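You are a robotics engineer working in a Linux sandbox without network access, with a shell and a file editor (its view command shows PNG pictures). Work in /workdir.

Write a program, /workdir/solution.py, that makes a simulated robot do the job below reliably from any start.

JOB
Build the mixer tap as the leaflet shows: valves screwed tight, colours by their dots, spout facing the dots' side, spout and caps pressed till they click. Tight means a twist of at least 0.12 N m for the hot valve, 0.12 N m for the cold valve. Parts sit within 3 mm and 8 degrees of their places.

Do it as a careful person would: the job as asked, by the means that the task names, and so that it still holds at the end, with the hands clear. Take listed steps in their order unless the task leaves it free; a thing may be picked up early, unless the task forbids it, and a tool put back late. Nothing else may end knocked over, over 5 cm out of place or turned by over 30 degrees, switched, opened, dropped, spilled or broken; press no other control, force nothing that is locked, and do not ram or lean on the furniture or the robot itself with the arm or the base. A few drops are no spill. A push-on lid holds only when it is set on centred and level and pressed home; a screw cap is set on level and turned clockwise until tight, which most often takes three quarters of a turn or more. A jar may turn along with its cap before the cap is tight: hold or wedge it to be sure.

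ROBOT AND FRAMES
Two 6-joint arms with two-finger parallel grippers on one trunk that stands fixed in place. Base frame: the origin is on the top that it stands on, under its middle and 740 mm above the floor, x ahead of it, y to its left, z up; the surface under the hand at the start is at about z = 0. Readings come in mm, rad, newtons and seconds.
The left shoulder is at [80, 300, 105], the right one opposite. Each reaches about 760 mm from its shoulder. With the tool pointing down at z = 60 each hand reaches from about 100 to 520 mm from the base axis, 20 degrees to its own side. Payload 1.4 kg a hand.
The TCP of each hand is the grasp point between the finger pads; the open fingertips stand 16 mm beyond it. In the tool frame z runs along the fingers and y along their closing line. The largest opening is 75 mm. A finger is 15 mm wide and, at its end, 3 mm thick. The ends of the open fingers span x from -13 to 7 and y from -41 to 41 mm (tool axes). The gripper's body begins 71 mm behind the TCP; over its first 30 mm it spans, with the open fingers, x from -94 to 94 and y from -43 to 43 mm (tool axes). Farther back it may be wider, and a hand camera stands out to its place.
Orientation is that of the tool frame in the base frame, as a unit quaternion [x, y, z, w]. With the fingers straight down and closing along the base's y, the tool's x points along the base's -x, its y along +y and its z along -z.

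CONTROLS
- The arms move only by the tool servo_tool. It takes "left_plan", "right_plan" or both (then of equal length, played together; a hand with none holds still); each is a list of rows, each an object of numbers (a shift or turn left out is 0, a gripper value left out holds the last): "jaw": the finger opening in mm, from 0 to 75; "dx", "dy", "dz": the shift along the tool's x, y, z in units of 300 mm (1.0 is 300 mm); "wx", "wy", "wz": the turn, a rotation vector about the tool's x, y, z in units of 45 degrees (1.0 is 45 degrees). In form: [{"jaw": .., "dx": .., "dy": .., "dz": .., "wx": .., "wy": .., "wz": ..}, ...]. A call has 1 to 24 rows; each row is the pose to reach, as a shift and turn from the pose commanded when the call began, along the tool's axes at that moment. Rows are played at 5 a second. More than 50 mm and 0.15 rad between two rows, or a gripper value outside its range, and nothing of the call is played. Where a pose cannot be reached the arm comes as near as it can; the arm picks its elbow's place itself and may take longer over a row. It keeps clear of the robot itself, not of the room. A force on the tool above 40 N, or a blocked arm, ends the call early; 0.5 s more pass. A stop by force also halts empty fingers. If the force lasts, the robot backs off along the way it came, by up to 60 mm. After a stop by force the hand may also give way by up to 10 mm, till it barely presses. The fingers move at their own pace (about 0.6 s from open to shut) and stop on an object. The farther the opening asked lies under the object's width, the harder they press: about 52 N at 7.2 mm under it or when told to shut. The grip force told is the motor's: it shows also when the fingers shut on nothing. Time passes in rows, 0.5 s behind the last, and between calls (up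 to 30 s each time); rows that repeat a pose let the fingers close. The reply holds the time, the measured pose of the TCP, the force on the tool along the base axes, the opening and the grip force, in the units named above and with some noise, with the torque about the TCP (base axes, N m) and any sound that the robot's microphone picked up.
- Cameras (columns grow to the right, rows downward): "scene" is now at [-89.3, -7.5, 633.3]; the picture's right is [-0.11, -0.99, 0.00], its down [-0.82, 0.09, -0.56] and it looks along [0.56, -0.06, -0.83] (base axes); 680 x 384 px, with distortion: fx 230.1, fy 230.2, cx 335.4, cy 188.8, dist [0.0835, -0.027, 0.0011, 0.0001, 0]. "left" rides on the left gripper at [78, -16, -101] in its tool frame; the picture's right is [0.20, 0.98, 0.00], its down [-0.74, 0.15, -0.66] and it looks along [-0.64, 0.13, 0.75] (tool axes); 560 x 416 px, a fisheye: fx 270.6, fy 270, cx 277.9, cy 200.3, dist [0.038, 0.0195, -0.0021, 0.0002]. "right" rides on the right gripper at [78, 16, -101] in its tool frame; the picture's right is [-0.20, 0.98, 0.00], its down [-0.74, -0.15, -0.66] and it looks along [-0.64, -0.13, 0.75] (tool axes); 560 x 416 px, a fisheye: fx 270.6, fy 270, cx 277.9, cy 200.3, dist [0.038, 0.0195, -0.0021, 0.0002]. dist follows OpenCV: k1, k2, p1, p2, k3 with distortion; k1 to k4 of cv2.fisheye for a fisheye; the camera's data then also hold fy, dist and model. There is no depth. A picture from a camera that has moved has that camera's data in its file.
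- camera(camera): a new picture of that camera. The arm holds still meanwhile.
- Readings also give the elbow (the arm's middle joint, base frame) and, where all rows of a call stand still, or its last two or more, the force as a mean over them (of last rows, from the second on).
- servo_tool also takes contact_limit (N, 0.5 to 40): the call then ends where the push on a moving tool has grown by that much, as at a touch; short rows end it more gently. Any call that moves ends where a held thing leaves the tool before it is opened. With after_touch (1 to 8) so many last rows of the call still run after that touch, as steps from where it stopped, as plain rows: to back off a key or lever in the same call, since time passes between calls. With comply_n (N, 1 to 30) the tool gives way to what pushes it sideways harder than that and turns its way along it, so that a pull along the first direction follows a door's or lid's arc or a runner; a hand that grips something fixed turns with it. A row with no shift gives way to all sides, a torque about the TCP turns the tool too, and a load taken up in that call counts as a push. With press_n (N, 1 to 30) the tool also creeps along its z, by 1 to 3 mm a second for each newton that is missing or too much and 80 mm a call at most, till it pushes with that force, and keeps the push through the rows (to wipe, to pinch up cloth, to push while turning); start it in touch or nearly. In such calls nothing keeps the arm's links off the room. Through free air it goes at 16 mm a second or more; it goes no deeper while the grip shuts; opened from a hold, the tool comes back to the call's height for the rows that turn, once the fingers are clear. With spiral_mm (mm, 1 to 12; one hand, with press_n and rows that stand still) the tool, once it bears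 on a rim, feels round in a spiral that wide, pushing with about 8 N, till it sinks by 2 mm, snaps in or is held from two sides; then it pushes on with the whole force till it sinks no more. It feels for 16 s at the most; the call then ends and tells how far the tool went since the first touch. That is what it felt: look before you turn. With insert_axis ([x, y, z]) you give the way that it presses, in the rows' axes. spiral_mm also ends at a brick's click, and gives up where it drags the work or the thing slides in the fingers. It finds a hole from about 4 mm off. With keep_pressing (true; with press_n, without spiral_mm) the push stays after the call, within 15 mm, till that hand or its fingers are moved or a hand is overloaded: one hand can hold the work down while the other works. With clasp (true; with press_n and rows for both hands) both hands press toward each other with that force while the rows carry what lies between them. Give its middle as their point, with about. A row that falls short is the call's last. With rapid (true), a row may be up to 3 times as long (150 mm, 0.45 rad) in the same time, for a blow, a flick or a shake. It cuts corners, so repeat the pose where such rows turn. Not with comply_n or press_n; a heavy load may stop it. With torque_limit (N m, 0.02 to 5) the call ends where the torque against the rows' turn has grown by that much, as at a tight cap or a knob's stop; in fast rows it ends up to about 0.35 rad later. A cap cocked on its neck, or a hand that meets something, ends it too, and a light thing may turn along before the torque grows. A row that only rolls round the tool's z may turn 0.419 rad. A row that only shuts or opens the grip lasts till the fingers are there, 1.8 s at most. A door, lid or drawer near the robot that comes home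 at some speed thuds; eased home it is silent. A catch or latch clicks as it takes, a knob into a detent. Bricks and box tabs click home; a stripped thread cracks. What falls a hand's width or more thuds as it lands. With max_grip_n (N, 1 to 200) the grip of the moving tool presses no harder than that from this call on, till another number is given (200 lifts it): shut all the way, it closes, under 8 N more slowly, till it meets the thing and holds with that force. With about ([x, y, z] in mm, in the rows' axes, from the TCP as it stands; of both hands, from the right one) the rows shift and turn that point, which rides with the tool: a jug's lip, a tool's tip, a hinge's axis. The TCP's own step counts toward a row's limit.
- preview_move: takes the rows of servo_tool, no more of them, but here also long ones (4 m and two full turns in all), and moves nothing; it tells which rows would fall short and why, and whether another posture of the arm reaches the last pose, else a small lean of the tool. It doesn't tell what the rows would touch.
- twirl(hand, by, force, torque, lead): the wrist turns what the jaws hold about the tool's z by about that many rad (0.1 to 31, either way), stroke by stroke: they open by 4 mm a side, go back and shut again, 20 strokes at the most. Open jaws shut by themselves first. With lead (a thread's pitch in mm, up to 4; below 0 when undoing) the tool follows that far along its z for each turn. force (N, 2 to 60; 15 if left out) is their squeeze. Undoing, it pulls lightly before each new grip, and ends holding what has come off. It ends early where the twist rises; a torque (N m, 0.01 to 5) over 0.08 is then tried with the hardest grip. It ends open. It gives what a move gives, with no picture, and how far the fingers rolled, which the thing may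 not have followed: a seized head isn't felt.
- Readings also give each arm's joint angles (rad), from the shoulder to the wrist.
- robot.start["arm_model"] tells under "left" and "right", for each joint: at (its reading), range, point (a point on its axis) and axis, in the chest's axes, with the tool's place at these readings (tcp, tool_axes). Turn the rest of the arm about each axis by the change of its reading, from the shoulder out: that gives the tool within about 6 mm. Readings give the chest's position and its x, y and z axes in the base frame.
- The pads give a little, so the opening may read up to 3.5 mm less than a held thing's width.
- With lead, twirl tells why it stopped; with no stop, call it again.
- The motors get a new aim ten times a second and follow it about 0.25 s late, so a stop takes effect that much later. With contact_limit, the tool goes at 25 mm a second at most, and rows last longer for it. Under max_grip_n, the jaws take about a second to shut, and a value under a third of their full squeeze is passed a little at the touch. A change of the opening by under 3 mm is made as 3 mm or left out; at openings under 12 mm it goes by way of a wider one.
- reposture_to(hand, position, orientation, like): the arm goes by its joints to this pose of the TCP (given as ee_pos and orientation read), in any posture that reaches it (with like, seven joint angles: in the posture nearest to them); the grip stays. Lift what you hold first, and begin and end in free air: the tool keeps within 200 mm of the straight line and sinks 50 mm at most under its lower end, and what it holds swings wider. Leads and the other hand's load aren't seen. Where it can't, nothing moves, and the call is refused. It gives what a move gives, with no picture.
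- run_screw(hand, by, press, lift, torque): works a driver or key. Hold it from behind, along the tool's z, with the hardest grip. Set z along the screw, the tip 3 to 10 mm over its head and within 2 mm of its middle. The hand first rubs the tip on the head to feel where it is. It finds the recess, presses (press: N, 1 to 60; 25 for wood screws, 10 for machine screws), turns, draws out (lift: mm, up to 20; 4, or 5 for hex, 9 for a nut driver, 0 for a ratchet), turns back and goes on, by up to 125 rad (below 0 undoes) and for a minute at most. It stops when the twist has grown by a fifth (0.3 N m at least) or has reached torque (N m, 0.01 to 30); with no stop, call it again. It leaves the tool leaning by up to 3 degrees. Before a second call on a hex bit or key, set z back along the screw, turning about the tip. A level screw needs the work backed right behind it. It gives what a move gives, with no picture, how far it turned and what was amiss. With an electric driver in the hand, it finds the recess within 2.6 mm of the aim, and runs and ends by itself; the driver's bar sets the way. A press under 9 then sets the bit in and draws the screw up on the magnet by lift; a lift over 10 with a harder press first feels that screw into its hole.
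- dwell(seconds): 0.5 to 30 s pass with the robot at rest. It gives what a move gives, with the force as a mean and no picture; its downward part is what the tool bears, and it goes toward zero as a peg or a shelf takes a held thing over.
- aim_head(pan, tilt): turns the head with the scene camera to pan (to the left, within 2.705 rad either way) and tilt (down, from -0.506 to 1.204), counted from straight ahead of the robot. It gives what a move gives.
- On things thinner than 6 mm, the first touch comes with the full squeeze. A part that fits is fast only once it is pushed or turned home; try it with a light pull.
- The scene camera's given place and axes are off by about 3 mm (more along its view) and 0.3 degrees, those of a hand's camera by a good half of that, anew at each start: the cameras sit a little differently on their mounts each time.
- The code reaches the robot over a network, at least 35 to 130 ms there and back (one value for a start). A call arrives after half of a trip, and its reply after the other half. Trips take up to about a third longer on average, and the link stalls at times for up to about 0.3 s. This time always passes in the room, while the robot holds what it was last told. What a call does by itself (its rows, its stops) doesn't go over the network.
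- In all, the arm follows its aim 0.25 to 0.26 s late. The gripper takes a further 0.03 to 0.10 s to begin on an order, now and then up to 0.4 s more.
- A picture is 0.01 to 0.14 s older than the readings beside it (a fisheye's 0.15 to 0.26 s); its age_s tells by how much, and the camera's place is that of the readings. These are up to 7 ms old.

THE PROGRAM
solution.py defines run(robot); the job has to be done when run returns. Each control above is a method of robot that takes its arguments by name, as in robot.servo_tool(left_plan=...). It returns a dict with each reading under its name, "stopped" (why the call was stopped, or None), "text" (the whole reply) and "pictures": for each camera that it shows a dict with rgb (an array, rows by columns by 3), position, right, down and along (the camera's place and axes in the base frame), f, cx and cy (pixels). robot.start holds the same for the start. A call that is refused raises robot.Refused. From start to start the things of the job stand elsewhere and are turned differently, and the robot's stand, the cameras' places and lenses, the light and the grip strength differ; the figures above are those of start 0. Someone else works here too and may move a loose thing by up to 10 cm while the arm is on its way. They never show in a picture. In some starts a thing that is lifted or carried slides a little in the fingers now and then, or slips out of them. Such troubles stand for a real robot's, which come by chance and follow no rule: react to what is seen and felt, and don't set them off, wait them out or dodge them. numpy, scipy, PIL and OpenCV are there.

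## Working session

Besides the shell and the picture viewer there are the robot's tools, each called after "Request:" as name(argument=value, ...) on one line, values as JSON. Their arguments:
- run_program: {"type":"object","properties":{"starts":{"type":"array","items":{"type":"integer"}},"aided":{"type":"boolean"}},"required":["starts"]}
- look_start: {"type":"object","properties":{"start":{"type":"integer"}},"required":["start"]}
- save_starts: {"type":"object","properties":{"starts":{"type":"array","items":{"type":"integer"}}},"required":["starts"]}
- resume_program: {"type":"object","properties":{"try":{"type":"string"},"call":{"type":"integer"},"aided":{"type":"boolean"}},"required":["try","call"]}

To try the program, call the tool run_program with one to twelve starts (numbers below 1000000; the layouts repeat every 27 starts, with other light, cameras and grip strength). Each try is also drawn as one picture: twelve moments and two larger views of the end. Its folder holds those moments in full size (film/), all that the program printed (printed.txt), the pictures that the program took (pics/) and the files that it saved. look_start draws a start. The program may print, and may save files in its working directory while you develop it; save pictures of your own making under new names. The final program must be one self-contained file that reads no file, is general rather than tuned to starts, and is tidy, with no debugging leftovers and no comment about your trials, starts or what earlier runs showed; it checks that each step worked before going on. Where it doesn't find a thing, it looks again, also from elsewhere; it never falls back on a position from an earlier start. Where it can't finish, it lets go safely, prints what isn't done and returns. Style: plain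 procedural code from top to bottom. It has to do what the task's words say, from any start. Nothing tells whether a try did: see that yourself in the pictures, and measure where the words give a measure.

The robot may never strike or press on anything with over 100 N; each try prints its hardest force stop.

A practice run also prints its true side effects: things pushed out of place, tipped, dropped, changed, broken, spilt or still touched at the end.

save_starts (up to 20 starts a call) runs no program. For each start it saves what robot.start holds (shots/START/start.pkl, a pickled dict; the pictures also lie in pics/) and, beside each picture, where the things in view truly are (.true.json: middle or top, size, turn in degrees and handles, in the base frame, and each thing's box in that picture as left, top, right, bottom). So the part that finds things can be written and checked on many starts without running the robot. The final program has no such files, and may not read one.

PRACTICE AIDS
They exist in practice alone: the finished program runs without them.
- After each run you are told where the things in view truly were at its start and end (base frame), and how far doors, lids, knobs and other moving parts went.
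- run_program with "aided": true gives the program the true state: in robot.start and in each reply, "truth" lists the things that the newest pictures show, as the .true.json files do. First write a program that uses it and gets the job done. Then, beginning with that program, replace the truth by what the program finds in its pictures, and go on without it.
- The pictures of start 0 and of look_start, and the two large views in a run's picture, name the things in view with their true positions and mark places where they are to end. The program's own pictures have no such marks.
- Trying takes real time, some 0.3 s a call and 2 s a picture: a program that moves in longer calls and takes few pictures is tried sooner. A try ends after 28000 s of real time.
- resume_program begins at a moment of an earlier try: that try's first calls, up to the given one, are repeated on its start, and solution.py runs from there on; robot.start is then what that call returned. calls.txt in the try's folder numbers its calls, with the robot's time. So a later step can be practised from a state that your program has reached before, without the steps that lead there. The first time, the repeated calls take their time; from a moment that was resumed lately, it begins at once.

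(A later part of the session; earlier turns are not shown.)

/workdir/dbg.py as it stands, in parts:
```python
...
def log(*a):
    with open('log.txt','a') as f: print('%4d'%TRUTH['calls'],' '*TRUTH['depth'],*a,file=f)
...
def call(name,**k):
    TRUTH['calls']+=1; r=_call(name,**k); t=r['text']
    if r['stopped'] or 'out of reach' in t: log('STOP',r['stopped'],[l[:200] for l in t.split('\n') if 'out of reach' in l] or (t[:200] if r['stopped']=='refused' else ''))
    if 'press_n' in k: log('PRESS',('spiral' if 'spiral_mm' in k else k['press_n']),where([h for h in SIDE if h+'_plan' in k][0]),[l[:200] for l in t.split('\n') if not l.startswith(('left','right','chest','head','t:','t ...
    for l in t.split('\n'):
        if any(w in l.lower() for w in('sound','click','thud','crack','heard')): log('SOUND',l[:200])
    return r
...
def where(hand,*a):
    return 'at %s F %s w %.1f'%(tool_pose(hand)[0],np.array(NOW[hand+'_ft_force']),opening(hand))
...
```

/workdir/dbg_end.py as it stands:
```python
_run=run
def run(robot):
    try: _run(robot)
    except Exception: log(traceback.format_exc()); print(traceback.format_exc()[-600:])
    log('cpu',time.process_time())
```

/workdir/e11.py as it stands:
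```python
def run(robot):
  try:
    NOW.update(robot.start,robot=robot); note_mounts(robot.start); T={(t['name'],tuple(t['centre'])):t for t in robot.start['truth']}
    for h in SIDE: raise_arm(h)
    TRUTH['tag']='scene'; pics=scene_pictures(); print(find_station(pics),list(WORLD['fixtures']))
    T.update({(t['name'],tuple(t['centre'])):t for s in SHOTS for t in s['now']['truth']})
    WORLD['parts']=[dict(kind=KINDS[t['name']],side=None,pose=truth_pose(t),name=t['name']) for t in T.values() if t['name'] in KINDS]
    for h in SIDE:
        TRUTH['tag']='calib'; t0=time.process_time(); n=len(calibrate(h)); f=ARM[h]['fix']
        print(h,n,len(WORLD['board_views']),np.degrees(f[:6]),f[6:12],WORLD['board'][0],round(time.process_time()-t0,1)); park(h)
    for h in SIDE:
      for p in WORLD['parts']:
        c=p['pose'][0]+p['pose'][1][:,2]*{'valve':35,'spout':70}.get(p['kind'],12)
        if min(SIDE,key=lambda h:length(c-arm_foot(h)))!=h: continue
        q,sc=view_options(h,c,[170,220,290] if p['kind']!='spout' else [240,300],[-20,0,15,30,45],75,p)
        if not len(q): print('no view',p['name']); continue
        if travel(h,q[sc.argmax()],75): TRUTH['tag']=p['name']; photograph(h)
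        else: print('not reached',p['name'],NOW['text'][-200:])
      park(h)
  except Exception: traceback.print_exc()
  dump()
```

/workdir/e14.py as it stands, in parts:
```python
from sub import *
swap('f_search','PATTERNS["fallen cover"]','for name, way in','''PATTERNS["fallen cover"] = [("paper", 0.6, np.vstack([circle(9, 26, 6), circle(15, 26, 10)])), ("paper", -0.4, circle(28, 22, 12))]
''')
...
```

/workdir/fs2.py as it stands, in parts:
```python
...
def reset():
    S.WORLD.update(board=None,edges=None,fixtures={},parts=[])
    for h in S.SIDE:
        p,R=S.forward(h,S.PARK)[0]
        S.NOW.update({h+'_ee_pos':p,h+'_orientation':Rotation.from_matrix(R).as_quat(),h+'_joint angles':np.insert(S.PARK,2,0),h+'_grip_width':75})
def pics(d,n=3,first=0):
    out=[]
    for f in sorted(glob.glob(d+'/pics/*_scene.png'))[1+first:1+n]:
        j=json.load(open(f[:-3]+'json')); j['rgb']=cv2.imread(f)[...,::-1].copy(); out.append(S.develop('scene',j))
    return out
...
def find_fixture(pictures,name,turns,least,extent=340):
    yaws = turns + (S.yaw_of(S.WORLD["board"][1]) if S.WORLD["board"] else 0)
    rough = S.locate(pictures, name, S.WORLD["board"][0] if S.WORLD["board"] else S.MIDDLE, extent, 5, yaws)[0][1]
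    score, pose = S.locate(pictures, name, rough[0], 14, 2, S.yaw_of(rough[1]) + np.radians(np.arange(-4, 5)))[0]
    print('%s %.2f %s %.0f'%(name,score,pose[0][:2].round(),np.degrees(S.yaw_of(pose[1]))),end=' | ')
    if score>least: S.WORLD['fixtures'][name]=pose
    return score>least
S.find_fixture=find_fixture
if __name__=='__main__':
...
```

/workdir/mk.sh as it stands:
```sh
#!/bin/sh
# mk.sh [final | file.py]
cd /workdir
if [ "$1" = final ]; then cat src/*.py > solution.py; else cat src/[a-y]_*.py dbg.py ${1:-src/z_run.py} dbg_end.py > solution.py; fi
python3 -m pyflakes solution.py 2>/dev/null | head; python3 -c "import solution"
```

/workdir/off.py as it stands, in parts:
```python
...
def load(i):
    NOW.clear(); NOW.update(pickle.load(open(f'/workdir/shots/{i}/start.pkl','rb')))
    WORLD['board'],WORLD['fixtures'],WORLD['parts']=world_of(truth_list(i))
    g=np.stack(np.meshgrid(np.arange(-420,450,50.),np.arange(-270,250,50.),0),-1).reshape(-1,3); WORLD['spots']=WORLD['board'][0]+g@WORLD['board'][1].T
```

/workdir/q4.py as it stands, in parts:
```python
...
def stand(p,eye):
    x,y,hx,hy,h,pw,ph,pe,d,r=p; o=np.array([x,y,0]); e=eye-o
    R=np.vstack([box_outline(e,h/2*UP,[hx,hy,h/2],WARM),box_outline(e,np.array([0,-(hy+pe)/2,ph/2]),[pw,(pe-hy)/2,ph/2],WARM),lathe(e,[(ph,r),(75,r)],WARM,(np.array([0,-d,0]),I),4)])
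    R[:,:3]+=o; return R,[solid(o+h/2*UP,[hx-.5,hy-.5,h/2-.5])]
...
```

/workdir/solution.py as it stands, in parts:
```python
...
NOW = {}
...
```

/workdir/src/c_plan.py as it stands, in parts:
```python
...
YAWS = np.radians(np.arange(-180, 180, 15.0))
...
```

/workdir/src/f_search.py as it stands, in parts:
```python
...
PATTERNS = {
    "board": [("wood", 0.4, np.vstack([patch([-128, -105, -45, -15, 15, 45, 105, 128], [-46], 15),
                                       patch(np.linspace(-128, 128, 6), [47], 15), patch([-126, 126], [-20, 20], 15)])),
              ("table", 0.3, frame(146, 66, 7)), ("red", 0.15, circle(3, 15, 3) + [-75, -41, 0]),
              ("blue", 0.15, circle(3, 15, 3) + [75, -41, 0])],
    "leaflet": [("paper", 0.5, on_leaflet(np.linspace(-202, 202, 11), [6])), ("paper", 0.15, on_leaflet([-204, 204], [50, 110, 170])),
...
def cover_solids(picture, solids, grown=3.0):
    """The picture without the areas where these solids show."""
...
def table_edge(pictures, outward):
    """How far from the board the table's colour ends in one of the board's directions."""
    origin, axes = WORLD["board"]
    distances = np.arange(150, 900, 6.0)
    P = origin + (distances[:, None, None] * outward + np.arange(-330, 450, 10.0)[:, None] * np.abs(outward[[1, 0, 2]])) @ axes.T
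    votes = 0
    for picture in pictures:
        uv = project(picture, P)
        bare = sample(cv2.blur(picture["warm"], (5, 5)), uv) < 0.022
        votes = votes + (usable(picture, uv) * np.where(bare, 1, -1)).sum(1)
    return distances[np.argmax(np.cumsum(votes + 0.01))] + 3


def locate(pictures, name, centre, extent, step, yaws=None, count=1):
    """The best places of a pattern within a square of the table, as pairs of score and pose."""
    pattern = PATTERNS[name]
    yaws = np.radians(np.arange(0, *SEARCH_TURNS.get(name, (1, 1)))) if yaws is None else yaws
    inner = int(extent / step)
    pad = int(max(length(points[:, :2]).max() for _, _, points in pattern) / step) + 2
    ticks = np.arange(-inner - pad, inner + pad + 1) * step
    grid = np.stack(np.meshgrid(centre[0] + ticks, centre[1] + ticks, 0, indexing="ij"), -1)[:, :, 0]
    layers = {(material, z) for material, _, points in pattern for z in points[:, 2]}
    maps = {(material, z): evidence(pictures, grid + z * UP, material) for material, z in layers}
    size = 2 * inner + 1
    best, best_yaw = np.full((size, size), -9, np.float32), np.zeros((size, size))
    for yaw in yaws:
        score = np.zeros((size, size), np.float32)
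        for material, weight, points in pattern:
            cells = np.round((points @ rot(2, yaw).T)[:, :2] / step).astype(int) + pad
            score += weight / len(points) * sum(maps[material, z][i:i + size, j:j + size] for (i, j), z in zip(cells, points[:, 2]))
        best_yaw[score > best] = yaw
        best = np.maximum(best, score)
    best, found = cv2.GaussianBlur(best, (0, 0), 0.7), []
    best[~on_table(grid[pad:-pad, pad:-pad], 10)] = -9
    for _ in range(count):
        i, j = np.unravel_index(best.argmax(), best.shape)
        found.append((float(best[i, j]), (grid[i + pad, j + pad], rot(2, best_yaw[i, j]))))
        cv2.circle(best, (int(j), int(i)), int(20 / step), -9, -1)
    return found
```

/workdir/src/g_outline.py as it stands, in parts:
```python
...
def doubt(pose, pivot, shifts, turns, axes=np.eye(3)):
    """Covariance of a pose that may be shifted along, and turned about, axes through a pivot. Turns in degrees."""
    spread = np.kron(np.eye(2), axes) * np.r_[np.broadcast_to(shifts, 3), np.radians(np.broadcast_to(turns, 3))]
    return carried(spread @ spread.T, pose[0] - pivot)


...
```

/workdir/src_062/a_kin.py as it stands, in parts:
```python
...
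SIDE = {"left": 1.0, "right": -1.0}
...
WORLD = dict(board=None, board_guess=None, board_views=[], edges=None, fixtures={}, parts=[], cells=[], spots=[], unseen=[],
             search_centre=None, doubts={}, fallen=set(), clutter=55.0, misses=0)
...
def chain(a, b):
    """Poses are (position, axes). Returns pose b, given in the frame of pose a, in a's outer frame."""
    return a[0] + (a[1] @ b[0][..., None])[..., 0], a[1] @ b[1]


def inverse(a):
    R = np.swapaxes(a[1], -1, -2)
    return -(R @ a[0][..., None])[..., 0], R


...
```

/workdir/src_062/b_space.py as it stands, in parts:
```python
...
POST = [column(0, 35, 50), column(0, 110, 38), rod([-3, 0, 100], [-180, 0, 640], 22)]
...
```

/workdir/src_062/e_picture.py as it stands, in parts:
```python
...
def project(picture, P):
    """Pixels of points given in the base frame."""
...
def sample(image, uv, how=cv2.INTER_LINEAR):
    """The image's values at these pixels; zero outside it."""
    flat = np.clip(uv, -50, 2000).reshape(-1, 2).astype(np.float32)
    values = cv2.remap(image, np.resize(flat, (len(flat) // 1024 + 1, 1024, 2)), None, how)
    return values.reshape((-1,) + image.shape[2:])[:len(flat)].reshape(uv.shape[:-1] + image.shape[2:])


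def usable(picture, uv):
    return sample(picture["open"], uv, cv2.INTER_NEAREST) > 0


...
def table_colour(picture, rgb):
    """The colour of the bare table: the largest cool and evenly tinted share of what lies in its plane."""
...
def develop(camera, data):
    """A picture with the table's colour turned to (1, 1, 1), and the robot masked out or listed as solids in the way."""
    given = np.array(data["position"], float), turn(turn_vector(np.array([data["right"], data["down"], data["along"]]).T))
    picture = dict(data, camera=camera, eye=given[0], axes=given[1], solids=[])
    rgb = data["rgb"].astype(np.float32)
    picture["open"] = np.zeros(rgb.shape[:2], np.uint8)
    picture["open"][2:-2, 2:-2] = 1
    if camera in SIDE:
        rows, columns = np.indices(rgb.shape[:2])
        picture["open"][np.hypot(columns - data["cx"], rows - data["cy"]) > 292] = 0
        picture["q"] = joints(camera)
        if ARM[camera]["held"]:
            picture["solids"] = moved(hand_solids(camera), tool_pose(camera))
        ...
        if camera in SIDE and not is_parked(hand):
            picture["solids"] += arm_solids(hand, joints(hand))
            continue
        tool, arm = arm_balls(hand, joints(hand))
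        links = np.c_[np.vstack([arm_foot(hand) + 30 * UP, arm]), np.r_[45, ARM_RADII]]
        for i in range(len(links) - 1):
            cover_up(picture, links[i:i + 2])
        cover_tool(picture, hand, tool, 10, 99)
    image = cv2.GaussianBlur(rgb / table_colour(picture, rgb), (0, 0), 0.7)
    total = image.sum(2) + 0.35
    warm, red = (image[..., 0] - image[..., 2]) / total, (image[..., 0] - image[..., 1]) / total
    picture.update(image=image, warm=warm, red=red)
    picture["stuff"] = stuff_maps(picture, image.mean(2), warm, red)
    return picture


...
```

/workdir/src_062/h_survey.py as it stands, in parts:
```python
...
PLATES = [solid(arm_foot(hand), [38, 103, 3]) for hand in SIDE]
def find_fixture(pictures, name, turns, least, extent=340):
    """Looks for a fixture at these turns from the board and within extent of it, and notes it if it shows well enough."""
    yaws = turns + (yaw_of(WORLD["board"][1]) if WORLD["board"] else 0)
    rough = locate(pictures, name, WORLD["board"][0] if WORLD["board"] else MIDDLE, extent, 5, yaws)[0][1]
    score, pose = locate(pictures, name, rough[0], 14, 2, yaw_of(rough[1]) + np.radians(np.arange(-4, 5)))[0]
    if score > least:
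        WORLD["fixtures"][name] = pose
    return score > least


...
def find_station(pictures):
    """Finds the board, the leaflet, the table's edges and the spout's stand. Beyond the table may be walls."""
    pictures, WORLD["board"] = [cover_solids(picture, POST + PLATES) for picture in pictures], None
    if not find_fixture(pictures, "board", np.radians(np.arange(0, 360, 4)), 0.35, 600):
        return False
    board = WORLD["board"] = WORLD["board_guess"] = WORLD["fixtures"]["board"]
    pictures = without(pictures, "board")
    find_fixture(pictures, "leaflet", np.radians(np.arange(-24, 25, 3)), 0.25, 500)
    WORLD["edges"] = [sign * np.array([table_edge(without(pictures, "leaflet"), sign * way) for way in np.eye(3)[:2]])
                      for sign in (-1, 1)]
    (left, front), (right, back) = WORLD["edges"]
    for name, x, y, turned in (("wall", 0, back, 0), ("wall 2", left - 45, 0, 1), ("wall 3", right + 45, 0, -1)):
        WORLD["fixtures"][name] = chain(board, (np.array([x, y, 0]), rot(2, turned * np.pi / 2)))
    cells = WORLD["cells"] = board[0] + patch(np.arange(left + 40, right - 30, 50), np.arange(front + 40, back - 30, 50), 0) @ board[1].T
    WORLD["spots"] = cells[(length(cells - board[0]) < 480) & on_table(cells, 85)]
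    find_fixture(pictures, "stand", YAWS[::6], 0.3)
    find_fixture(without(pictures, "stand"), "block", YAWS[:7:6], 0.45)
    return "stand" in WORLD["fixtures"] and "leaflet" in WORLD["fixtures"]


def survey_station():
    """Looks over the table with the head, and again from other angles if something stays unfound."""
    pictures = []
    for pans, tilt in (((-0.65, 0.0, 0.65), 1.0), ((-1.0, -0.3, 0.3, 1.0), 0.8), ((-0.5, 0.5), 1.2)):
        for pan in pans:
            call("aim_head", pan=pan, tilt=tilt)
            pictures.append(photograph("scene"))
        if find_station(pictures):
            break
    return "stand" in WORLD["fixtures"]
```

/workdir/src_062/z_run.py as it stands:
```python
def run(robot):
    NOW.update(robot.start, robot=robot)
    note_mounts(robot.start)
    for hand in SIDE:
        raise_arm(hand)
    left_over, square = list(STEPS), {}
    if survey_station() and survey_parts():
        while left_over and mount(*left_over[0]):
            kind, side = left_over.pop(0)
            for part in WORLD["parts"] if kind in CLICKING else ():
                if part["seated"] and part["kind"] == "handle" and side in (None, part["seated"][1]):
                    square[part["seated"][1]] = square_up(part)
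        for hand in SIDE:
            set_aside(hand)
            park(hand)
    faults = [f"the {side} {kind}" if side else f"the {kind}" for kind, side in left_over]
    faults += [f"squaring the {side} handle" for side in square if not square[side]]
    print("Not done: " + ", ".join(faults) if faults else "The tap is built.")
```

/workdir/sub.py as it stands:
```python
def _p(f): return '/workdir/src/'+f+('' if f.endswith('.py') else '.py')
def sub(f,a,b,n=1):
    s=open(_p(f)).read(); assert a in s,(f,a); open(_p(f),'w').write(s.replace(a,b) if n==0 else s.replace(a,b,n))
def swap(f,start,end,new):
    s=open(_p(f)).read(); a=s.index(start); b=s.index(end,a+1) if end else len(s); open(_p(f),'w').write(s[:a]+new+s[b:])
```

```bash
cd /workdir; cat > ed.py <<'EOF'
from sub import *
sub('e_picture','''    """A picture with the table's colour turned to (1, 1, 1), and the robot masked out or listed as solids in the way."""
''','''    """A picture with the table's colour turned to (1, 1, 1), and the robot masked out or listed as solids in the way.

    Bright light washes the colours out. The head's search goes by them alone, so its pictures get their contrast back."""
''')
sub('e_picture','''    image = cv2.GaussianBlur(rgb / table_colour(picture, rgb), (0, 0), 0.7)
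''','''    table = table_colour(picture, rgb)
    contrast = 1.0 if camera in SIDE else max(1.0, float(table.mean()) / 92)
    image = cv2.GaussianBlur((rgb / table) ** contrast, (0, 0), 0.7)
''')
sub('h_survey','''    """Looks for a fixture at these turns from the board and within extent of it, and notes it if it shows well enough."""''',
'''    """How well a fixture shows at these turns from the board and within extent of it. Notes it if that is well enough."""''')
sub('h_survey','''    return score > least
''','''    return score
''')
sub('h_survey','''    pictures, WORLD["board"] = [cover_solids(picture, POST + PLATES) for picture in pictures], None
    if not find_fixture(pictures, "board", np.radians(np.arange(0, 360, 4)), 0.35, 600):
        return False
''','''    WORLD.update(board=None, edges=None, fixtures={})
    pictures = [cover_solids(picture, POST + PLATES) for picture in pictures]
    scores = [find_fixture(pictures, "board", np.radians(np.arange(0, 360, 4)), 0.25, 600)]
    if "board" not in WORLD["fixtures"]:
        return False
''')
sub('h_survey','''    find_fixture(pictures, "leaflet", np.radians(np.arange(-24, 25, 3)), 0.25, 500)
''','''    scores.append(find_fixture(pictures, "leaflet", np.radians(np.arange(-24, 25, 3)), 0.1, 500))
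''')
sub('h_survey','''    find_fixture(pictures, "stand", YAWS[::6], 0.3)
''','''    scores.append(find_fixture(pictures, "stand", YAWS[::6], 0.3))
''')
sub('h_survey','''    return "stand" in WORLD["fixtures"] and "leaflet" in WORLD["fixtures"]
''','''    return min(scores) > 0.45
''')
sub('h_survey','''    """Finds the board, the leaflet, the table's edges and the spout's stand. Beyond the table may be walls."""''',
'''    """Finds the board, the leaflet, the table's edges and the spout's stand; False if in doubt. Beyond may be walls."""''')
sub('h_survey','''if something stays unfound''','''while something is in doubt''')
EOF
python3 ed.py; ./mk.sh final; sed -i 's/    return score>least/    return score/' fs2.py; cp scenes.pkl scenes0.pkl; cat > t.py <<'EOF'
from fs2 import *
import pickle,io,contextlib
old=pickle.load(open('scenes0.pkl','rb')); rows=[]
for r0 in old:
    d=r0[1]; reset(); P=pics(d); o=io.StringIO()
    with contextlib.redirect_stdout(o): r=S.find_station(P)
    sc=[float(x.split()[1]) for x in o.getvalue().split('|')[:-1]]
    p=P[1]; b=S.WORLD['board']; uv=S.project(p,b[0]+S.PATTERNS['board'][0][2]@b[1].T)
    F=S.WORLD['fixtures']; rel=[S.chain(S.inverse(b),F[n])[0][:2] if n in F else [0,0] for n in('stand','block')]
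    rows.append((r0[0],d,np.median(S.sample(p['warm'],uv)),sc,r0[5],np.r_[S.WORLD['edges'][0],S.WORLD['edges'][1]],np.ravel(rel)))
rows.sort(key=lambda r:r[0])
for r in rows[-7:]: print(r[1][5:],round(r[0]),'%.3f'%r[2],r[3],r[4],r[5])
for i in (2,3,4,5,6): a=np.array([r[i] for r in rows]); np.set_printoptions(precision=2); print(i,a.min(0),np.median(a,0),a.max(0))
print([(r[1][5:],r[5][1]) for r in rows if abs(r[5][1]+372)>20])
EOF
python3 t.py; python3 - <<'EOF'
from fs2 import *
reset(); P=pics('runs/063_start112',7); print(S.find_station(P[:3])); print(S.find_station(P),S.WORLD['edges'])
EOF
```

```text
058_start88 126 0.155 [0.78, 0.89, 0.7, 0.73] [0.77, 0.79, 0.77, 0.53] [-693. -381.  687.  477.]
050_start9 127 0.133 [0.84, 0.86, 0.73, 0.72] [0.76, 0.78, 0.73, 0.52] [-687. -375.  675.  483.]
052_start6 127 0.140 [0.83, 0.82, 0.72, 0.54] [0.71, 0.56, 0.73, 0.3] [-687. -867.  675.  477.]
056_start74 131 0.125 [0.8, 0.89, 0.72, 0.63] [0.68, 0.79, 0.73, 0.42] [-669. -375.  669.  471.]
057_start81 139 0.153 [0.8, 0.73, 0.74, 0.61] [0.76, 0.77, 0.75, 0.58] [-687. -369.  687.  483.]
063_start112 141 0.130 [0.73, 0.58, 0.68, 0.72] [0.37, 0.22, 0.64, 0.2] [-681. -519.  681.  471.]
055_start63 142 0.159 [0.9, 0.88, 0.67, 0.81] [0.84, 0.86, 0.74, 0.62] [-681. -369.  669.  477.]
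2 0.11278212 0.14646658 0.17510265
3 [0.68 0.52 0.66 0.54] [0.81 0.84 0.76 0.73] [0.91 0.91 0.85 0.88]
4 [0.37 0.22 0.64 0.2 ] [0.8  0.83 0.76 0.7 ] [0.91 0.91 0.85 0.88]
5 [-699. -867.  657.  459.] [-681. -375.  675.  477.] [-669. -369.  687.  483.]
6 [ 193.09  139.45 -260.39   70.65] [ 202.49  146.37 -246.86   88.39] [ 207.52  161.08 -220.62   99.56]
[('062_start100', np.float64(-405.0)), ('063_start103', np.float64(-663.0)), ('057_start84', np.float64(-609.0)), ('053_start22', np.float64(-681.0)), ('056_start61', np.float64(-717.0)), ('052_start6', np.float64(-867.0)), ('063_start112', np.float64(-519.0))]
board 0.73 [363.   0.] -179 | leaflet 0.58 [ 424. -343.] -174 | stand 0.68 [ 159. -150.] 178 | block 0.72 [603. -92.] 1 | True
board 0.66 [363.   0.] -179 | leaflet 0.53 [ 424. -343.] -174 | stand 0.68 [ 161. -150.] 178 | block 0.67 [607. -92.] -1 | True [array([-681., -471.]), array([681., 471.])]
```

```bash
cd /workdir; cat > t.py <<'EOF'
from fs2 import *
import io,contextlib
np.set_printoptions(linewidth=200)
for d in ['063_start103','057_start84','053_start22','052_start6','063_start112','062_start100','063_start111']:
    reset(); P=pics('runs/'+d)
    with contextlib.redirect_stdout(io.StringIO()): S.find_station(P)
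    origin,axes=S.WORLD['board']; outward=np.array([0,-1.,0]); ds=np.arange(240,560,18.)
    G=origin+(ds[:,None,None]*outward+np.arange(-330,450,10.0)[:,None]*np.abs(outward[[1,0,2]]))@axes.T
    W=[];L=[]
    for p in P:
        uv=S.project(p,G); u=S.usable(p,uv)
        W.append(np.where(u,S.sample(cv2.blur(p['warm'],(5,5)),uv),np.nan)); L.append(np.where(u,S.sample(p['image'].mean(2),uv),np.nan))
    print(d); print(np.round(np.nanmedian(np.hstack(W),1)*1000).astype(int)); print(np.round(np.nanmedian(np.hstack(L),1)*100).astype(int))
EOF
python3 t.py
```

```text
063_start103
[-2 -2  0  1  0  1  1  2 26 29 29 29 28 25 19 15 10 -1]
[127 130  95  95  89  93  99 112 176 173 172 171 172 177 186 189 197 210]
057_start84
[-1 -2 -2 -2 -3 -4 -4  2 23 22 20 17 12  7 12 19 20 18]
[112 125 135 142 147 148 149 149 201 203 207 210 217 232 221 208 210 212]
053_start22
[-3 -3  2 -3 -4  1  0  2 24 25 26 26 27 23 21 17 12  6]
[119 122  89 136 132  93  97 110 180 181 181 180 180 183 188 193 200 210]
052_start6
[ -5  -5  -5  -8  -9 -10  -4   1  13  19  21  20  21  17  13   6  -1 -12]
[129 133 131 136 141 143 101 120 186 178 179 178 177 180 187 192 202 210]
063_start112
[ 0  0 -2 -3 -5 -7 -8  2 16 19 22 21 22 22 22 22 22 23]
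[100 101 101 103 103 103 101 123 152 151 143 148 147 145 145 146 145 144]
062_start100
[ 2  3  2  3  2  1  1  2 14 23 32 36 38 39 41 39 38 38]
[121 130 134 142 148 155 160 151 256 247 237 237 238 226 222 230 233 238]
063_start111
[-2 -2  0  2  1  0 -2  1 39 39 37 35 31 26 30 37 38 37]
[117 132 138 147 154 157 155 153 210 214 222 229 240 261 247 230 223 220]
```

```bash
cd /workdir; cat > ed.py <<'EOF'
from sub import *
swap('f_search','''    votes = 0
    for picture in pictures:
        uv = project(picture, P)
        bare''','''

def locate(''','''    votes = 0
    for picture in pictures:
        uv = project(picture, P)
        bare = sample(cv2.blur(picture["warm"], (5, 5)), uv) < 0.011
        votes = votes + (usable(picture, uv) * np.where(bare, 1, -1)).sum(1)
    tally = np.cumsum(votes + 0.01)
    beyond = np.maximum.accumulate(tally) - tally > 1.5 * np.abs(votes).max()
    return distances[np.argmax(np.where(np.cumsum(beyond) > 0, -np.inf, tally))] + 3
''')
EOF
python3 ed.py; ./mk.sh final; cat > t.py <<'EOF'
from fs2 import *
import pickle,io,contextlib
old=pickle.load(open('scenes0.pkl','rb')); rows=[]
for r0 in old:
    d=r0[1]; reset(); P=pics(d); o=io.StringIO()
    with contextlib.redirect_stdout(o): r=S.find_station(P)
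    rows.append((d,np.r_[S.WORLD['edges'][0],S.WORLD['edges'][1]]))
a=np.array([r[1] for r in rows]); m=np.median(a,0); print(a.min(0),m,a.max(0))
print([(r[0][5:],r[1]) for r in rows if np.abs(r[1]-m).max()>22])
reset(); P=pics('runs/063_start112',7); print(S.find_station(P),S.WORLD['edges'])
EOF
python3 t.py
```

```text
[-693. -381.  645.  453.] [-681. -369.  675.  471.] [-663. -363.  681.  483.]
[('058_start89', array([-675., -369.,  651.,  471.])), ('053_start8', array([-675., -363.,  645.,  471.])), ('051_start35', array([-675., -369.,  651.,  471.]))]
board 0.66 [363.   0.] -179 | leaflet 0.53 [ 424. -343.] -174 | stand 0.68 [ 161. -150.] 178 | block 0.67 [607. -92.] -1 | True [array([-681., -375.]), array([675., 465.])]
```

```bash
cd /workdir; python3 - <<'EOF'
s=open('runs/063_start103/solution.py').read(); i=s.index('def run(robot):')
d=open('dbg.py').read().replace("if r['stopped'] or 'out of reach' in t: log(","if r['stopped'] or 'out of reach' in t: log(")
d=d.replace("    if 'press_n' in k:","    if r['stopped'] and name=='servo_tool': log('  at stop',[(where(h),NOW[h+'_moment']) for h in SIDE if h+'_plan' in k])\n    if 'press_n' in k:",1)
open('dbg.py','w').write(d)
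open('solution.py','w').write(s[:i]+d+s[i:]+open('dbg_end.py').read())
EOF
python3 -c "import solution"
```

```text
(no output)
```

Request:
run_program(starts=[103,109], aided=true)

```text
start 103: the program ran to its end; ended at 1931 s after 945 calls; force stops 0; side effects: none; picture: runs/064_start103/film.png
truly, at the start (base frame, mm): valve cover middle [639.0, 321.0, 13.0], turned 62.0 degrees; cross handle middle [468.0, 494.0, 9.0], turned -2.0 degrees; valve cover middle [160.0, -34.0, 13.0], turned 105.0 degrees; cross handle middle [354.0, -54.0, 9.0], turned -161.0 degrees; hot valve middle [315.0, 275.0, 11.0], turned 111.0 degrees; index cap middle [69.0, -149.0, 6.0], turned 7.0 degrees; cold valve middle [431.0, 318.0, 11.0], turned 84.0 degrees; index cap middle [611.0, 450.0, 6.0], turned -106.0 degrees; spout middle [260.0, -104.0, 88.0], turned -135.0 degrees; tap leaflet middle [593.0, -114.0, 133.0], turned -131.0 degrees
truly, at the end (base frame, mm): valve cover middle [378.0, 166.0, 75.0], turned -13.0 degrees; cross handle middle [272.0, 60.0, 97.0], turned 135.0 degrees; valve cover middle [272.0, 60.0, 75.0], turned -150.0 degrees; cross handle middle [378.0, 166.0, 97.0], turned -136.0 degrees; index cap middle [378.0, 166.0, 113.0], turned 82.0 degrees; index cap middle [272.0, 60.0, 113.0], turned -92.0 degrees; spout middle [294.0, 143.0, 123.0], turned -134.0 degrees
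The tap is built.

start 109: the program ran to its end; ended at 1606 s after 802 calls; force stops 0; side effects: none; picture: runs/064_start109/film.png
truly, at the start (base frame, mm): valve cover middle [399.0, 325.0, 13.0], turned -24.0 degrees; cross handle middle [599.0, 221.0, 9.0], turned -46.0 degrees; valve cover middle [303.0, -82.0, 13.0], turned -9.0 degrees; cross handle middle [175.0, 197.0, 9.0], turned -112.0 degrees; hot valve middle [396.0, 221.0, 11.0], turned -8.0 degrees; index cap middle [-62.0, -72.0, 6.0], turned 146.0 degrees; cold valve middle [477.0, 367.0, 11.0], turned -41.0 degrees; index cap middle [525.0, 437.0, 6.0], turned -129.0 degrees; spout middle [189.0, -104.0, 88.0], turned -135.0 degrees; tap leaflet middle [565.0, -37.0, 133.0], turned -131.0 degrees
truly, at the end (base frame, mm): valve cover middle [202.0, 60.0, 75.0], turned -27.0 degrees; cross handle middle [307.0, 166.0, 97.0], turned -45.0 degrees; valve cover middle [308.0, 166.0, 75.0], turned -70.0 degrees; cross handle middle [201.0, 60.0, 97.0], turned -135.0 degrees; index cap middle [308.0, 166.0, 113.0], turned 175.0 degrees; index cap middle [202.0, 60.0, 113.0], turned 66.0 degrees; spout middle [224.0, 143.0, 123.0], turned -135.0 degrees
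The tap is built.
```

```bash
cd /workdir; for f in runs/0[4-6]*/log.txt; do grep -H -B1 "STOP.*force" $f | grep -v "^--" | sed 's/runs.//; s/.log.txt//; s/; the commanded.*//; s/  */ /g' | cut -c1-190; done | tail -56
```

```text
043_start1- 294 lower left [209.5 70.4 88.1] t101 -> True at [208.8 70.5 88. ] F [ 1.5 -0.9 -0.8] w 24.0
043_start1: 300 STOP stopped in row 2 (left hand): the force on the tool passed its limit at 47 N (the readings are from after the stop)
043_start16- 890 push at [441.2 2. 97.4] F [-17.1 15.2 21.3] w 18.3 turn [ -9. -11.4 -1.2]
043_start16: 891 STOP stopped in row 2 (left hand): the force on the tool passed its limit at 41 N (the readings are from after the stop)
043_start6- 251 refit pic cold valve [655.1 241.8 15.5] t98 -> True 
043_start6: 256 STOP stopped in row 2 (left hand): the force on the tool passed its limit at 44 N (the readings are from after the stop)
043_start6- 276 refit pic cold valve [654.4 240.7 15.1] t97 -> True 
043_start6: 281 STOP stopped in row 3 (left hand): the force on the tool passed its limit at 40 N (the readings are from after the stop)
043_start6- 815 push at [360.1 144.9 112.8] F [ -7.1 -16.3 27.7] w 18.6 turn [14.3 -6. 1.3]
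043_start6: 816 STOP stopped in row 2 (right hand): the force on the tool passed its limit at 41 N (the readings are from after the stop)
043_start8- 127 pick_up hot valve [390.7 -98.5 14.5] t97 plan right w24 j42 s-1.7 tool [356.3 -87. 17.7] lean 37
043_start8: 128 STOP stopped in row 13 (right hand): the force on the tool passed its limit at 40 N (the readings are from after the stop)
044_start8- 409 PRESS 4 at [ 694.9 -341.5 31.9] F [4.1 3.1 6.1] w 0.0 ['stops so far: 1']
044_start8: 410 STOP stopped in row 8 (right hand): the force on the tool passed its limit at 40 N (the readings are from after the stop)
048_start15- 147 refit pic cover [249.6 155.3 -0.2] t1 -> True 
048_start15: 153 STOP stopped in row 3 (left hand): the force on the tool passed its limit at 45 N (the readings are from after the stop)
050_start14- 528 lower left [ 171.7 -215.2 18.8] t136 6 [0.1 0.7 0.7] 8 -> False at [ 171.5 -215.2 19.2] F [ 0.2 6.3 11.6] w 48.2
050_start14: 529 STOP stopped in row 2 (left hand): the force on the tool passed its limit at 40 N (the readings are from after the stop)
051_start23- 272 refit pic cold valve [426.8 557.8 15. ] t98 -> True 
051_start23: 274 STOP stopped in row 2 (left hand): the force on the tool passed its limit at 53 N (the readings are from after the stop)
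051_start25- 323 drag cover [505. 119. -0.8] t1 plan left drag s4.0 g2.3 tool [504.7 122.5 41.2] lean 6 y_z 0.11 shift [-69.3 -40. 0. ]
051_start25: 324 STOP stopped in row 7 (left hand): the force on the tool passed its limit at 40 N (the readings are from after the stop)
051_start27- 495 lower left [307.6 101.8 128.5] t134 -> False at [307.1 101.6 130.3] F [-1. 6. 13.7] w 28.1
051_start27: 500 STOP stopped in row 2 (left hand): the force on the tool passed its limit at 44 N (the readings are from after the stop)
051_start37- 794 push at [255.7 104.2 95.8] F [-1.2 -3.2 18.8] w 18.0 turn [14.1 -4.6 3.5]
051_start37: 795 STOP stopped in row 2 (right hand): the force on the tool passed its limit at 43 N (the readings are from after the stop)
051_start43- 222 grip 46.5 at [190.9 39.1 27.6] F [ 0.7 -0.6 3.7] w 46.5
051_start43: 223 STOP stopped in row 2 (left hand): the force on the tool passed its limit at 40 N (the readings are from after the stop)
051_start43- 874 push at [437.5 6.4 94.5] F [-0.9 0.3 17.3] w 18.2 turn [-10.8 -15. -0.6]
051_start43: 875 STOP stopped in row 2 (left hand): the force on the tool passed its limit at 48 N (the readings are from after the stop)
052_start1- 402 grip 24.0 at [192. 66.2 76.2] F [-10.6 7.6 8.4] w 24.0
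052_start1: 404 STOP stopped in row 2 (left hand): the force on the tool passed its limit at 45 N (the readings are from after the stop)
052_start43- 203 lower left [191.5 37. 27.7] t170 6 [0.2 0. 1. ] 8 -> True at [190.7 37.4 27.3] F [ 0.7 -1.2 0.5] w 61.7
052_start43: 204 STOP stopped in row 2 (left hand): the force on the tool passed its limit at 40 N (the readings are from after the stop)
052_start43- 881 SOUND heard: snap
052_start43: 884 STOP stopped in row 2 (left hand): the force on the tool passed its limit at 42 N (the readings are from after the stop)
052_start8- 111 refit pic hot valve [387.6 -99.1 15.5] t97 -> True 
052_start8: 119 STOP stopped in row 3 (right hand): the force on the tool passed its limit at 46 N (the readings are from after the stop)
053_start12- 252 push at [ 380.9 -229.2 102.6] F [ 0.1 1.8 37.9] w 18.2 turn [-24.8 -7.5 -8.2]
053_start12: 253 STOP stopped in row 2 (left hand): the force on the tool passed its limit at 40 N (the readings are from after the stop)
053_start16- 123 measure_held -> True shift [-0.4 -1. 0.3] turn [ 0.1 0.4 -1. ]
053_start16: 125 STOP stopped in row 4 (left hand): the force on the tool passed its limit at 42 N (the readings are from after the stop)
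053_start3- 791 refit pic spout [277.1 105.4 46.5] t94 -> True 
053_start3: 798 STOP stopped in row 2 (left hand): the force on the tool passed its limit at 48 N (the readings are from after the stop)
053_start3- 865 refit pic spout [254.8 125.7 34.3] t101 -> True 
053_start3: 866 STOP stopped in row 3 (left hand): the force on the tool passed its limit at 51 N (the readings are from after the stop)
053_start3- 887 refit pic spout [241. 114.9 32.3] t97 -> True 
053_start3: 892 STOP stopped in row 2 (left hand): the force on the tool passed its limit at 47 N (the readings are from after the stop)
053_start3- 943 refit pic spout [250. 133.8 48.4] t108 -> True 
053_start3: 948 STOP stopped in row 3 (left hand): the force on the tool passed its limit at 44 N (the readings are from after the stop)
053_start3-1063 refit pic spout [252.1 143.6 35.5] t106 -> True 
053_start3:1065 STOP stopped in row 2 (left hand): the force on the tool passed its limit at 61 N (the readings are from after the stop)
054_start71- 712 SOUND heard: snap
054_start71: 716 STOP stopped in row 2 (right hand): the force on the tool passed its limit at 40 N (the readings are from after the stop)
062_start98- 792 SOUND heard: snap
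062_start98: 799 STOP stopped in row 2 (right hand): the force on the tool passed its limit at 40 N (the readings are from after the stop)
```

```bash
cd /workdir; cat > tl.py <<'EOF'
import sys,glob,json,numpy as np
d='runs/'+sys.argv[1]; C=[l.split() for l in open(d+'/calls.txt') if l[0].isdigit()]
cams=[c for c in C if c[3]=='camera']; fs=sorted(glob.glob(d+'/pics/*.json'))[3:]
print(len(cams),len(fs)); prev=0; out=[]
for c,f in zip(cams,fs):
    j=json.load(open(f)); n=int(c[0])
    if int(sys.argv[2])<=n<=int(sys.argv[3]): out.append('%d%s%s'%(n,f.split('_')[-1][0].upper(),tuple(int(x/10) for x in j['position'])))
print(' '.join(out).replace(', ',','))
EOF
python3 tl.py 063_start103 20 999
```

```text
178 178
20L(16,1,21) 23L(26,30,17) 26L(21,11,26) 29L(14,24,29) 32L(24,14,30) 35L(38,29,23) 40R(30,4,35) 43R(18,2,21) 45R(42,-6,13) 47R(38,3,27) 50R(8,11,25) 52R(14,5,21) 55R(17,9,39) 57R(31,-6,26) 62L(32,23,19) 65L(24,22,22) 67L(25,19,22) 70L(58,34,23) 75R(39,-8,22) 80L(17,13,24) 82L(30,24,25) 84L(54,21,14) 87L(52,15,23) 89L(15,9,24) 91L(44,29,23) 93L(44,19,25) 95L(16,-3,25) 97L(35,30,24) 102R(22,-7,24) 107L(19,10,24) 109L(52,19,24) 114R(26,-10,33) 119L(50,13,25) 124R(43,-16,23) 126R(26,-16,23) 128R(45,-10,23) 133L(50,24,24) 136L(13,23,23) 141R(6,-3,28) 146L(55,11,22) 149L(4,5,25) 151L(15,21,22) 156R(35,-21,27) 161L(46,13,18) 163L(55,20,24) 168R(22,-14,24) 171R(41,-28,20) 176L(21,38,23) 178L(45,52,20) 181L(32,28,19) 191L(33,26,17) 195L(31,29,6) 196L(31,29,6) 199R(25,11,24) 211L(32,29,5) 212R(25,11,24) 215L(31,29,6) 216R(25,11,24) 219L(32,29,5) 220R(25,11,24) 231L(32,28,3) 232R(25,11,24) 239L(40,9,24) 279L(30,21,22) 282L(44,31,19) 293L(43,29,16) 297L(24,19,6) 298L(24,19,6) 301R(26,-5,24) 303R(9,4,30) 314L(24,19,6) 315R(9,4,30) 318L(24,19,6) 319R(9,4,30) 323L(24,18,5)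 324R(9,4,30) 334L(21,12,18) 342L(18,13,19) 344L(21,13,19) 354L(20,12,17) 358L(24,19,6) 359L(24,19,6) 362R(7,0,32) 364R(41,2,24) 376L(24,19,5) 377R(41,2,24) 380L(24,19,6) 381R(41,2,24) 391L(21,12,18) 399L(14,14,18) 401L(21,14,19) 412L(21,13,17) 416L(12,6,7) 417L(12,6,7) 420R(27,-10,24) 432L(12,6,4) 433R(27,-10,24) 440L(25,-2,24) 481L(20,11,22) 484L(18,8,12) 494L(18,6,10) 498L(28,9,21) 499L(28,9,21) 528L(28,9,15) 531L(28,8,18) 533L(49,31,11) 544L(51,30,9) 548L(14,3,19) 549L(14,3,19) 577L(13,3,13) 580L(12,3,16) 583L(33,49,12) 593L(35,48,10) 596L(28,22,20) 597L(28,22,20) 617L(28,22,17) 620L(27,22,20) 625R(30,-17,22) 627R(33,-6,16) 630R(50,-4,26) 635L(50,33,25) 638L(13,12,22) 643R(39,-33,22) 648L(29,38,16) 653R(52,-5,25) 655R(36,-18,13) 665R(36,-16,10) 668R(17,0,21) 669R(17,0,21) 672L(23,34,30) 692R(17,0,18) 693L(23,34,30) 698R(17,0,20) 703L(11,0,7) 713L(10,-3,6) 716L(32,28,15) 717L(32,28,15) 720R(21,5,18) 722R(14,5,18) 736L(32,28,14) 737R(14,5,18) 755L(31,31,16) 758L(33,15,26) 761L(33,17,27) 763L(40,24,25) 776L(37,20,27) 778L(37,17,28) 780L(52,34,11) 789L(53,36,9) 793L(21,16,19) 794L(21,16,19) 797R(1,-13,12) 812L(20,18,19) 814L(23,5,27) 817L(25,8,24) 822R(26,-30,8) 832R(26,-27,8) 835R(30,-2,13) 836R(30,-2,13) 839L(19,19,19) 843R(30,-2,12) 844L(19,19,19) 857R(30,-2,10) 858L(19,19,19) 860L(12,28,25) 882R(29,-4,10) 887L(34,13,28) 889L(39,17,30) 893L(24,7,29) 895L(25,9,27) 900R(16,-4,20) 916L(27,7,26) 918L(25,9,30)
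```

```bash
cd /workdir; cat > solution.py <<'EOF'
def run(robot):
    print(robot.start["stopped"], [l for l in robot.start["text"].split("\n") if "stop" in l or "force:" in l])
EOF
```

```text
(no output)
```

Request:
resume_program(try="runs/063_start103", call=822)

```text
start 103: the program ran to its end; ended at 1703 s after 0 calls; force stops 1, the hardest at 93 N; side effects: none; picture: runs/065_start103/film.png
truly, at the start (base frame, mm): valve cover middle [639.0, 321.0, 13.0], turned 62.0 degrees; cross handle middle [468.0, 494.0, 9.0], turned -2.0 degrees; valve cover middle [160.0, -34.0, 13.0], turned 105.0 degrees; cross handle middle [354.0, -54.0, 9.0], turned -161.0 degrees; hot valve middle [315.0, 275.0, 11.0], turned 111.0 degrees; index cap middle [69.0, -149.0, 6.0], turned 7.0 degrees; cold valve middle [431.0, 318.0, 11.0], turned 84.0 degrees; index cap middle [611.0, 450.0, 6.0], turned -106.0 degrees; spout middle [260.0, -104.0, 88.0], turned -135.0 degrees; tap leaflet middle [593.0, -114.0, 133.0], turned -131.0 degrees
truly, at the end (base frame, mm): valve cover middle [273.0, 61.0, 75.0], turned 63.0 degrees; cross handle middle [378.0, 166.0, 97.0], turned -46.0 degrees; valve cover middle [379.0, 166.0, 75.0], turned -104.0 degrees; cross handle middle [272.0, 60.0, 97.0], turned 136.0 degrees; hot valve middle [378.0, 166.0, 77.0], turned 104.0 degrees; index cap middle [378.0, 166.0, 113.0], turned 51.0 degrees; cold valve middle [272.0, 60.0, 77.0], turned 155.0 degrees; index cap middle [272.0, 60.0, 113.0], turned 135.0 degrees; spout middle [260.0, -104.0, 88.0], turned -135.0 degrees; tap leaflet middle [593.0, -114.0, 133.0], turned -131.0 degrees
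None []
```

Request:
resume_program(try="runs/063_start103", call=440)

```text
start 103: the program ran to its end; ended at 1029 s after 0 calls; force stops 1, the hardest at 93 N; side effects: none; picture: runs/066_start103/film.png
truly, at the start (base frame, mm): valve cover middle [639.0, 321.0, 13.0], turned 62.0 degrees; cross handle middle [468.0, 494.0, 9.0], turned -2.0 degrees; valve cover middle [160.0, -34.0, 13.0], turned 105.0 degrees; cross handle middle [354.0, -54.0, 9.0], turned -161.0 degrees; hot valve middle [315.0, 275.0, 11.0], turned 111.0 degrees; index cap middle [69.0, -149.0, 6.0], turned 7.0 degrees; cold valve middle [431.0, 318.0, 11.0], turned 84.0 degrees; index cap middle [611.0, 450.0, 6.0], turned -106.0 degrees; spout middle [260.0, -104.0, 88.0], turned -135.0 degrees; tap leaflet middle [593.0, -114.0, 133.0], turned -131.0 degrees
truly, at the end (base frame, mm): valve cover middle [639.0, 321.0, 13.0], turned 62.0 degrees; cross handle middle [468.0, 494.0, 9.0], turned -2.0 degrees; valve cover middle [160.0, -34.0, 13.0], turned 105.0 degrees; cross handle middle [354.0, -54.0, 9.0], turned -161.0 degrees; index cap middle [69.0, -149.0, 6.0], turned 7.0 degrees; cold valve middle [272.0, 60.0, 82.0], turned 173.0 degrees; spout middle [260.0, -104.0, 88.0], turned -135.0 degrees; tap leaflet middle [593.0, -114.0, 133.0], turned -131.0 degrees
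None []
```

```bash
cd /workdir; cat > tl2.py <<'EOF'
import sys
C=[l.split() for l in open('runs/'+sys.argv[1]+'/calls.txt') if l[0].isdigit()]
out=[]
for a,b in zip(C,C[1:]):
    if int(sys.argv[2])<=int(b[0])<=int(sys.argv[3]): out.append('[%s]'%b[0] if b[3]=='camera' else '%.1f'%(float(b[1])-float(a[1])))
print(' '.join(out))
EOF
python3 tl2.py 063_start103 18 440; python3 - <<'EOF'
import glob,cv2,numpy as np
d='runs/063_start103'; C=[l.split() for l in open(d+'/calls.txt') if l[0].isdigit()]
cams=[int(c[0]) for c in C if c[3]=='camera']; fs=dict(zip(cams,sorted(glob.glob(d+'/pics/*.png'))[3:]))
ims=[]
for n in (181,191,212,232,282,293,315,324,334,344,354,381,391,401,412,433):
    im=cv2.resize(cv2.imread(fs[n]),(336,250)); cv2.putText(im,str(n),(4,18),0,.6,(0,255,255),2); ims.append(im)
cv2.imwrite('v1.png',np.vstack([np.hstack(ims[i:i+4]) for i in range(0,16,4)]))
EOF
```

```text
5.9 1.0 [20] 6.0 3.0 [23] 5.8 1.0 [26] 5.9 2.8 [29] 6.0 4.8 [32] 5.6 3.2 [35] 5.5 1.6 5.6 2.3 [40] 6.1 4.2 [43] 5.1 [45] 5.2 [47] 6.2 4.2 [50] 5.2 [52] 6.1 1.3 [55] 4.3 [57] 17.3 1.2 5.4 2.8 [62] 7.3 1.8 [65] 2.7 [67] 7.4 2.7 [70] 6.4 2.5 5.5 2.8 [75] 6.8 2.8 5.4 2.4 [80] 5.7 [82] 7.1 [84] 6.2 1.3 [87] 5.0 [89] 5.0 [91] 4.0 [93] 5.0 [95] 6.1 [97] 6.9 1.9 5.6 2.5 [102] 6.0 2.5 5.5 2.6 [107] 4.8 [109] 7.1 2.3 5.6 1.5 [114] 5.9 1.5 5.6 2.1 [119] 6.0 2.2 5.5 1.9 [124] 4.6 [126] 5.1 [128] 6.0 2.2 5.5 3.1 [133] 7.0 1.7 [136] 6.7 1.9 5.5 2.4 [141] 6.2 2.6 5.5 2.2 [146] 5.8 0.7 [149] 5.7 [151] 6.0 2.4 5.7 3.1 [156] 6.1 3.5 5.5 2.2 [161] 4.1 [163] 6.5 2.6 5.5 2.3 [168] 6.4 3.8 [171] 6.3 1.4 5.4 2.4 [176] 4.5 [178] 6.9 3.6 [181] 3.6 1.1 1.2 1.1 1.2 1.2 1.3 1.6 1.1 [191] 7.2 3.2 1.1 [195] [196] 6.7 1.7 [199] 1.8 1.1 1.2 1.1 1.2 1.2 0.9 1.0 0.9 1.2 1.0 [211] [212] 1.8 1.2 [215] [216] 2.0 1.2 [219]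 [220] 2.0 1.1 1.2 1.1 1.0 1.0 0.9 1.0 1.0 1.1 [231] [232] 6.1 1.8 1.3 1.8 6.0 3.8 [239] 1.9 1.2 1.9 5.4 1.0 1.4 5.4 1.1 2.0 5.4 1.1 1.4 5.3 1.2 2.1 5.4 1.0 1.3 5.4 1.2 1.9 5.4 0.7 1.4 5.4 2.1 1.2 1.1 2.2 5.4 0.9 1.4 5.3 1.2 2.2 4.4 0.9 1.4 1.8 [279] 6.1 2.2 [282] 2.8 1.1 1.2 1.1 1.2 1.2 1.1 1.4 1.5 1.2 [293] 8.2 2.6 1.1 [297] [298] 7.0 2.7 [301] 4.9 [303] 2.0 1.1 1.2 1.2 1.1 1.0 1.0 0.9 1.2 0.9 [314] [315] 2.0 1.2 [318] [319] 2.0 1.2 1.1 [323] [324] 1.8 1.2 1.2 5.3 3.0 1.2 7.1 2.4 1.1 [334] 2.8 1.1 1.2 1.1 1.4 1.8 3.2 [342] 4.5 [344] 2.9 1.1 1.2 1.2 1.1 1.2 1.4 1.5 1.2 [354] 7.8 2.5 1.2 [358] [359] 6.8 1.7 [362] 5.7 [364] 2.1 1.1 1.2 1.1 1.2 1.2 0.9 1.0 1.0 1.1 1.0 [376] [377] 2.0 1.2 [380] [381] 2.1 1.1 1.2 5.4 4.0 1.1 6.6 2.8 1.1 [391] 2.7 1.1 1.2 1.1 1.4 1.8 4.5 [399] 5.6 [401] 2.6 1.2 1.1 1.2 1.2 1.1 1.2 1.3 1.6 1.1 [412] 9.2 2.0 1.1 [416] [417] 7.0 2.0 [420] 1.9 1.2 1.1 1.2 1.1 0.9 1.0 1.0 3.7 1.2 0.9 [432] [433] 6.3 2.0 1.1 1.8 7.9 4.0 [440]
```

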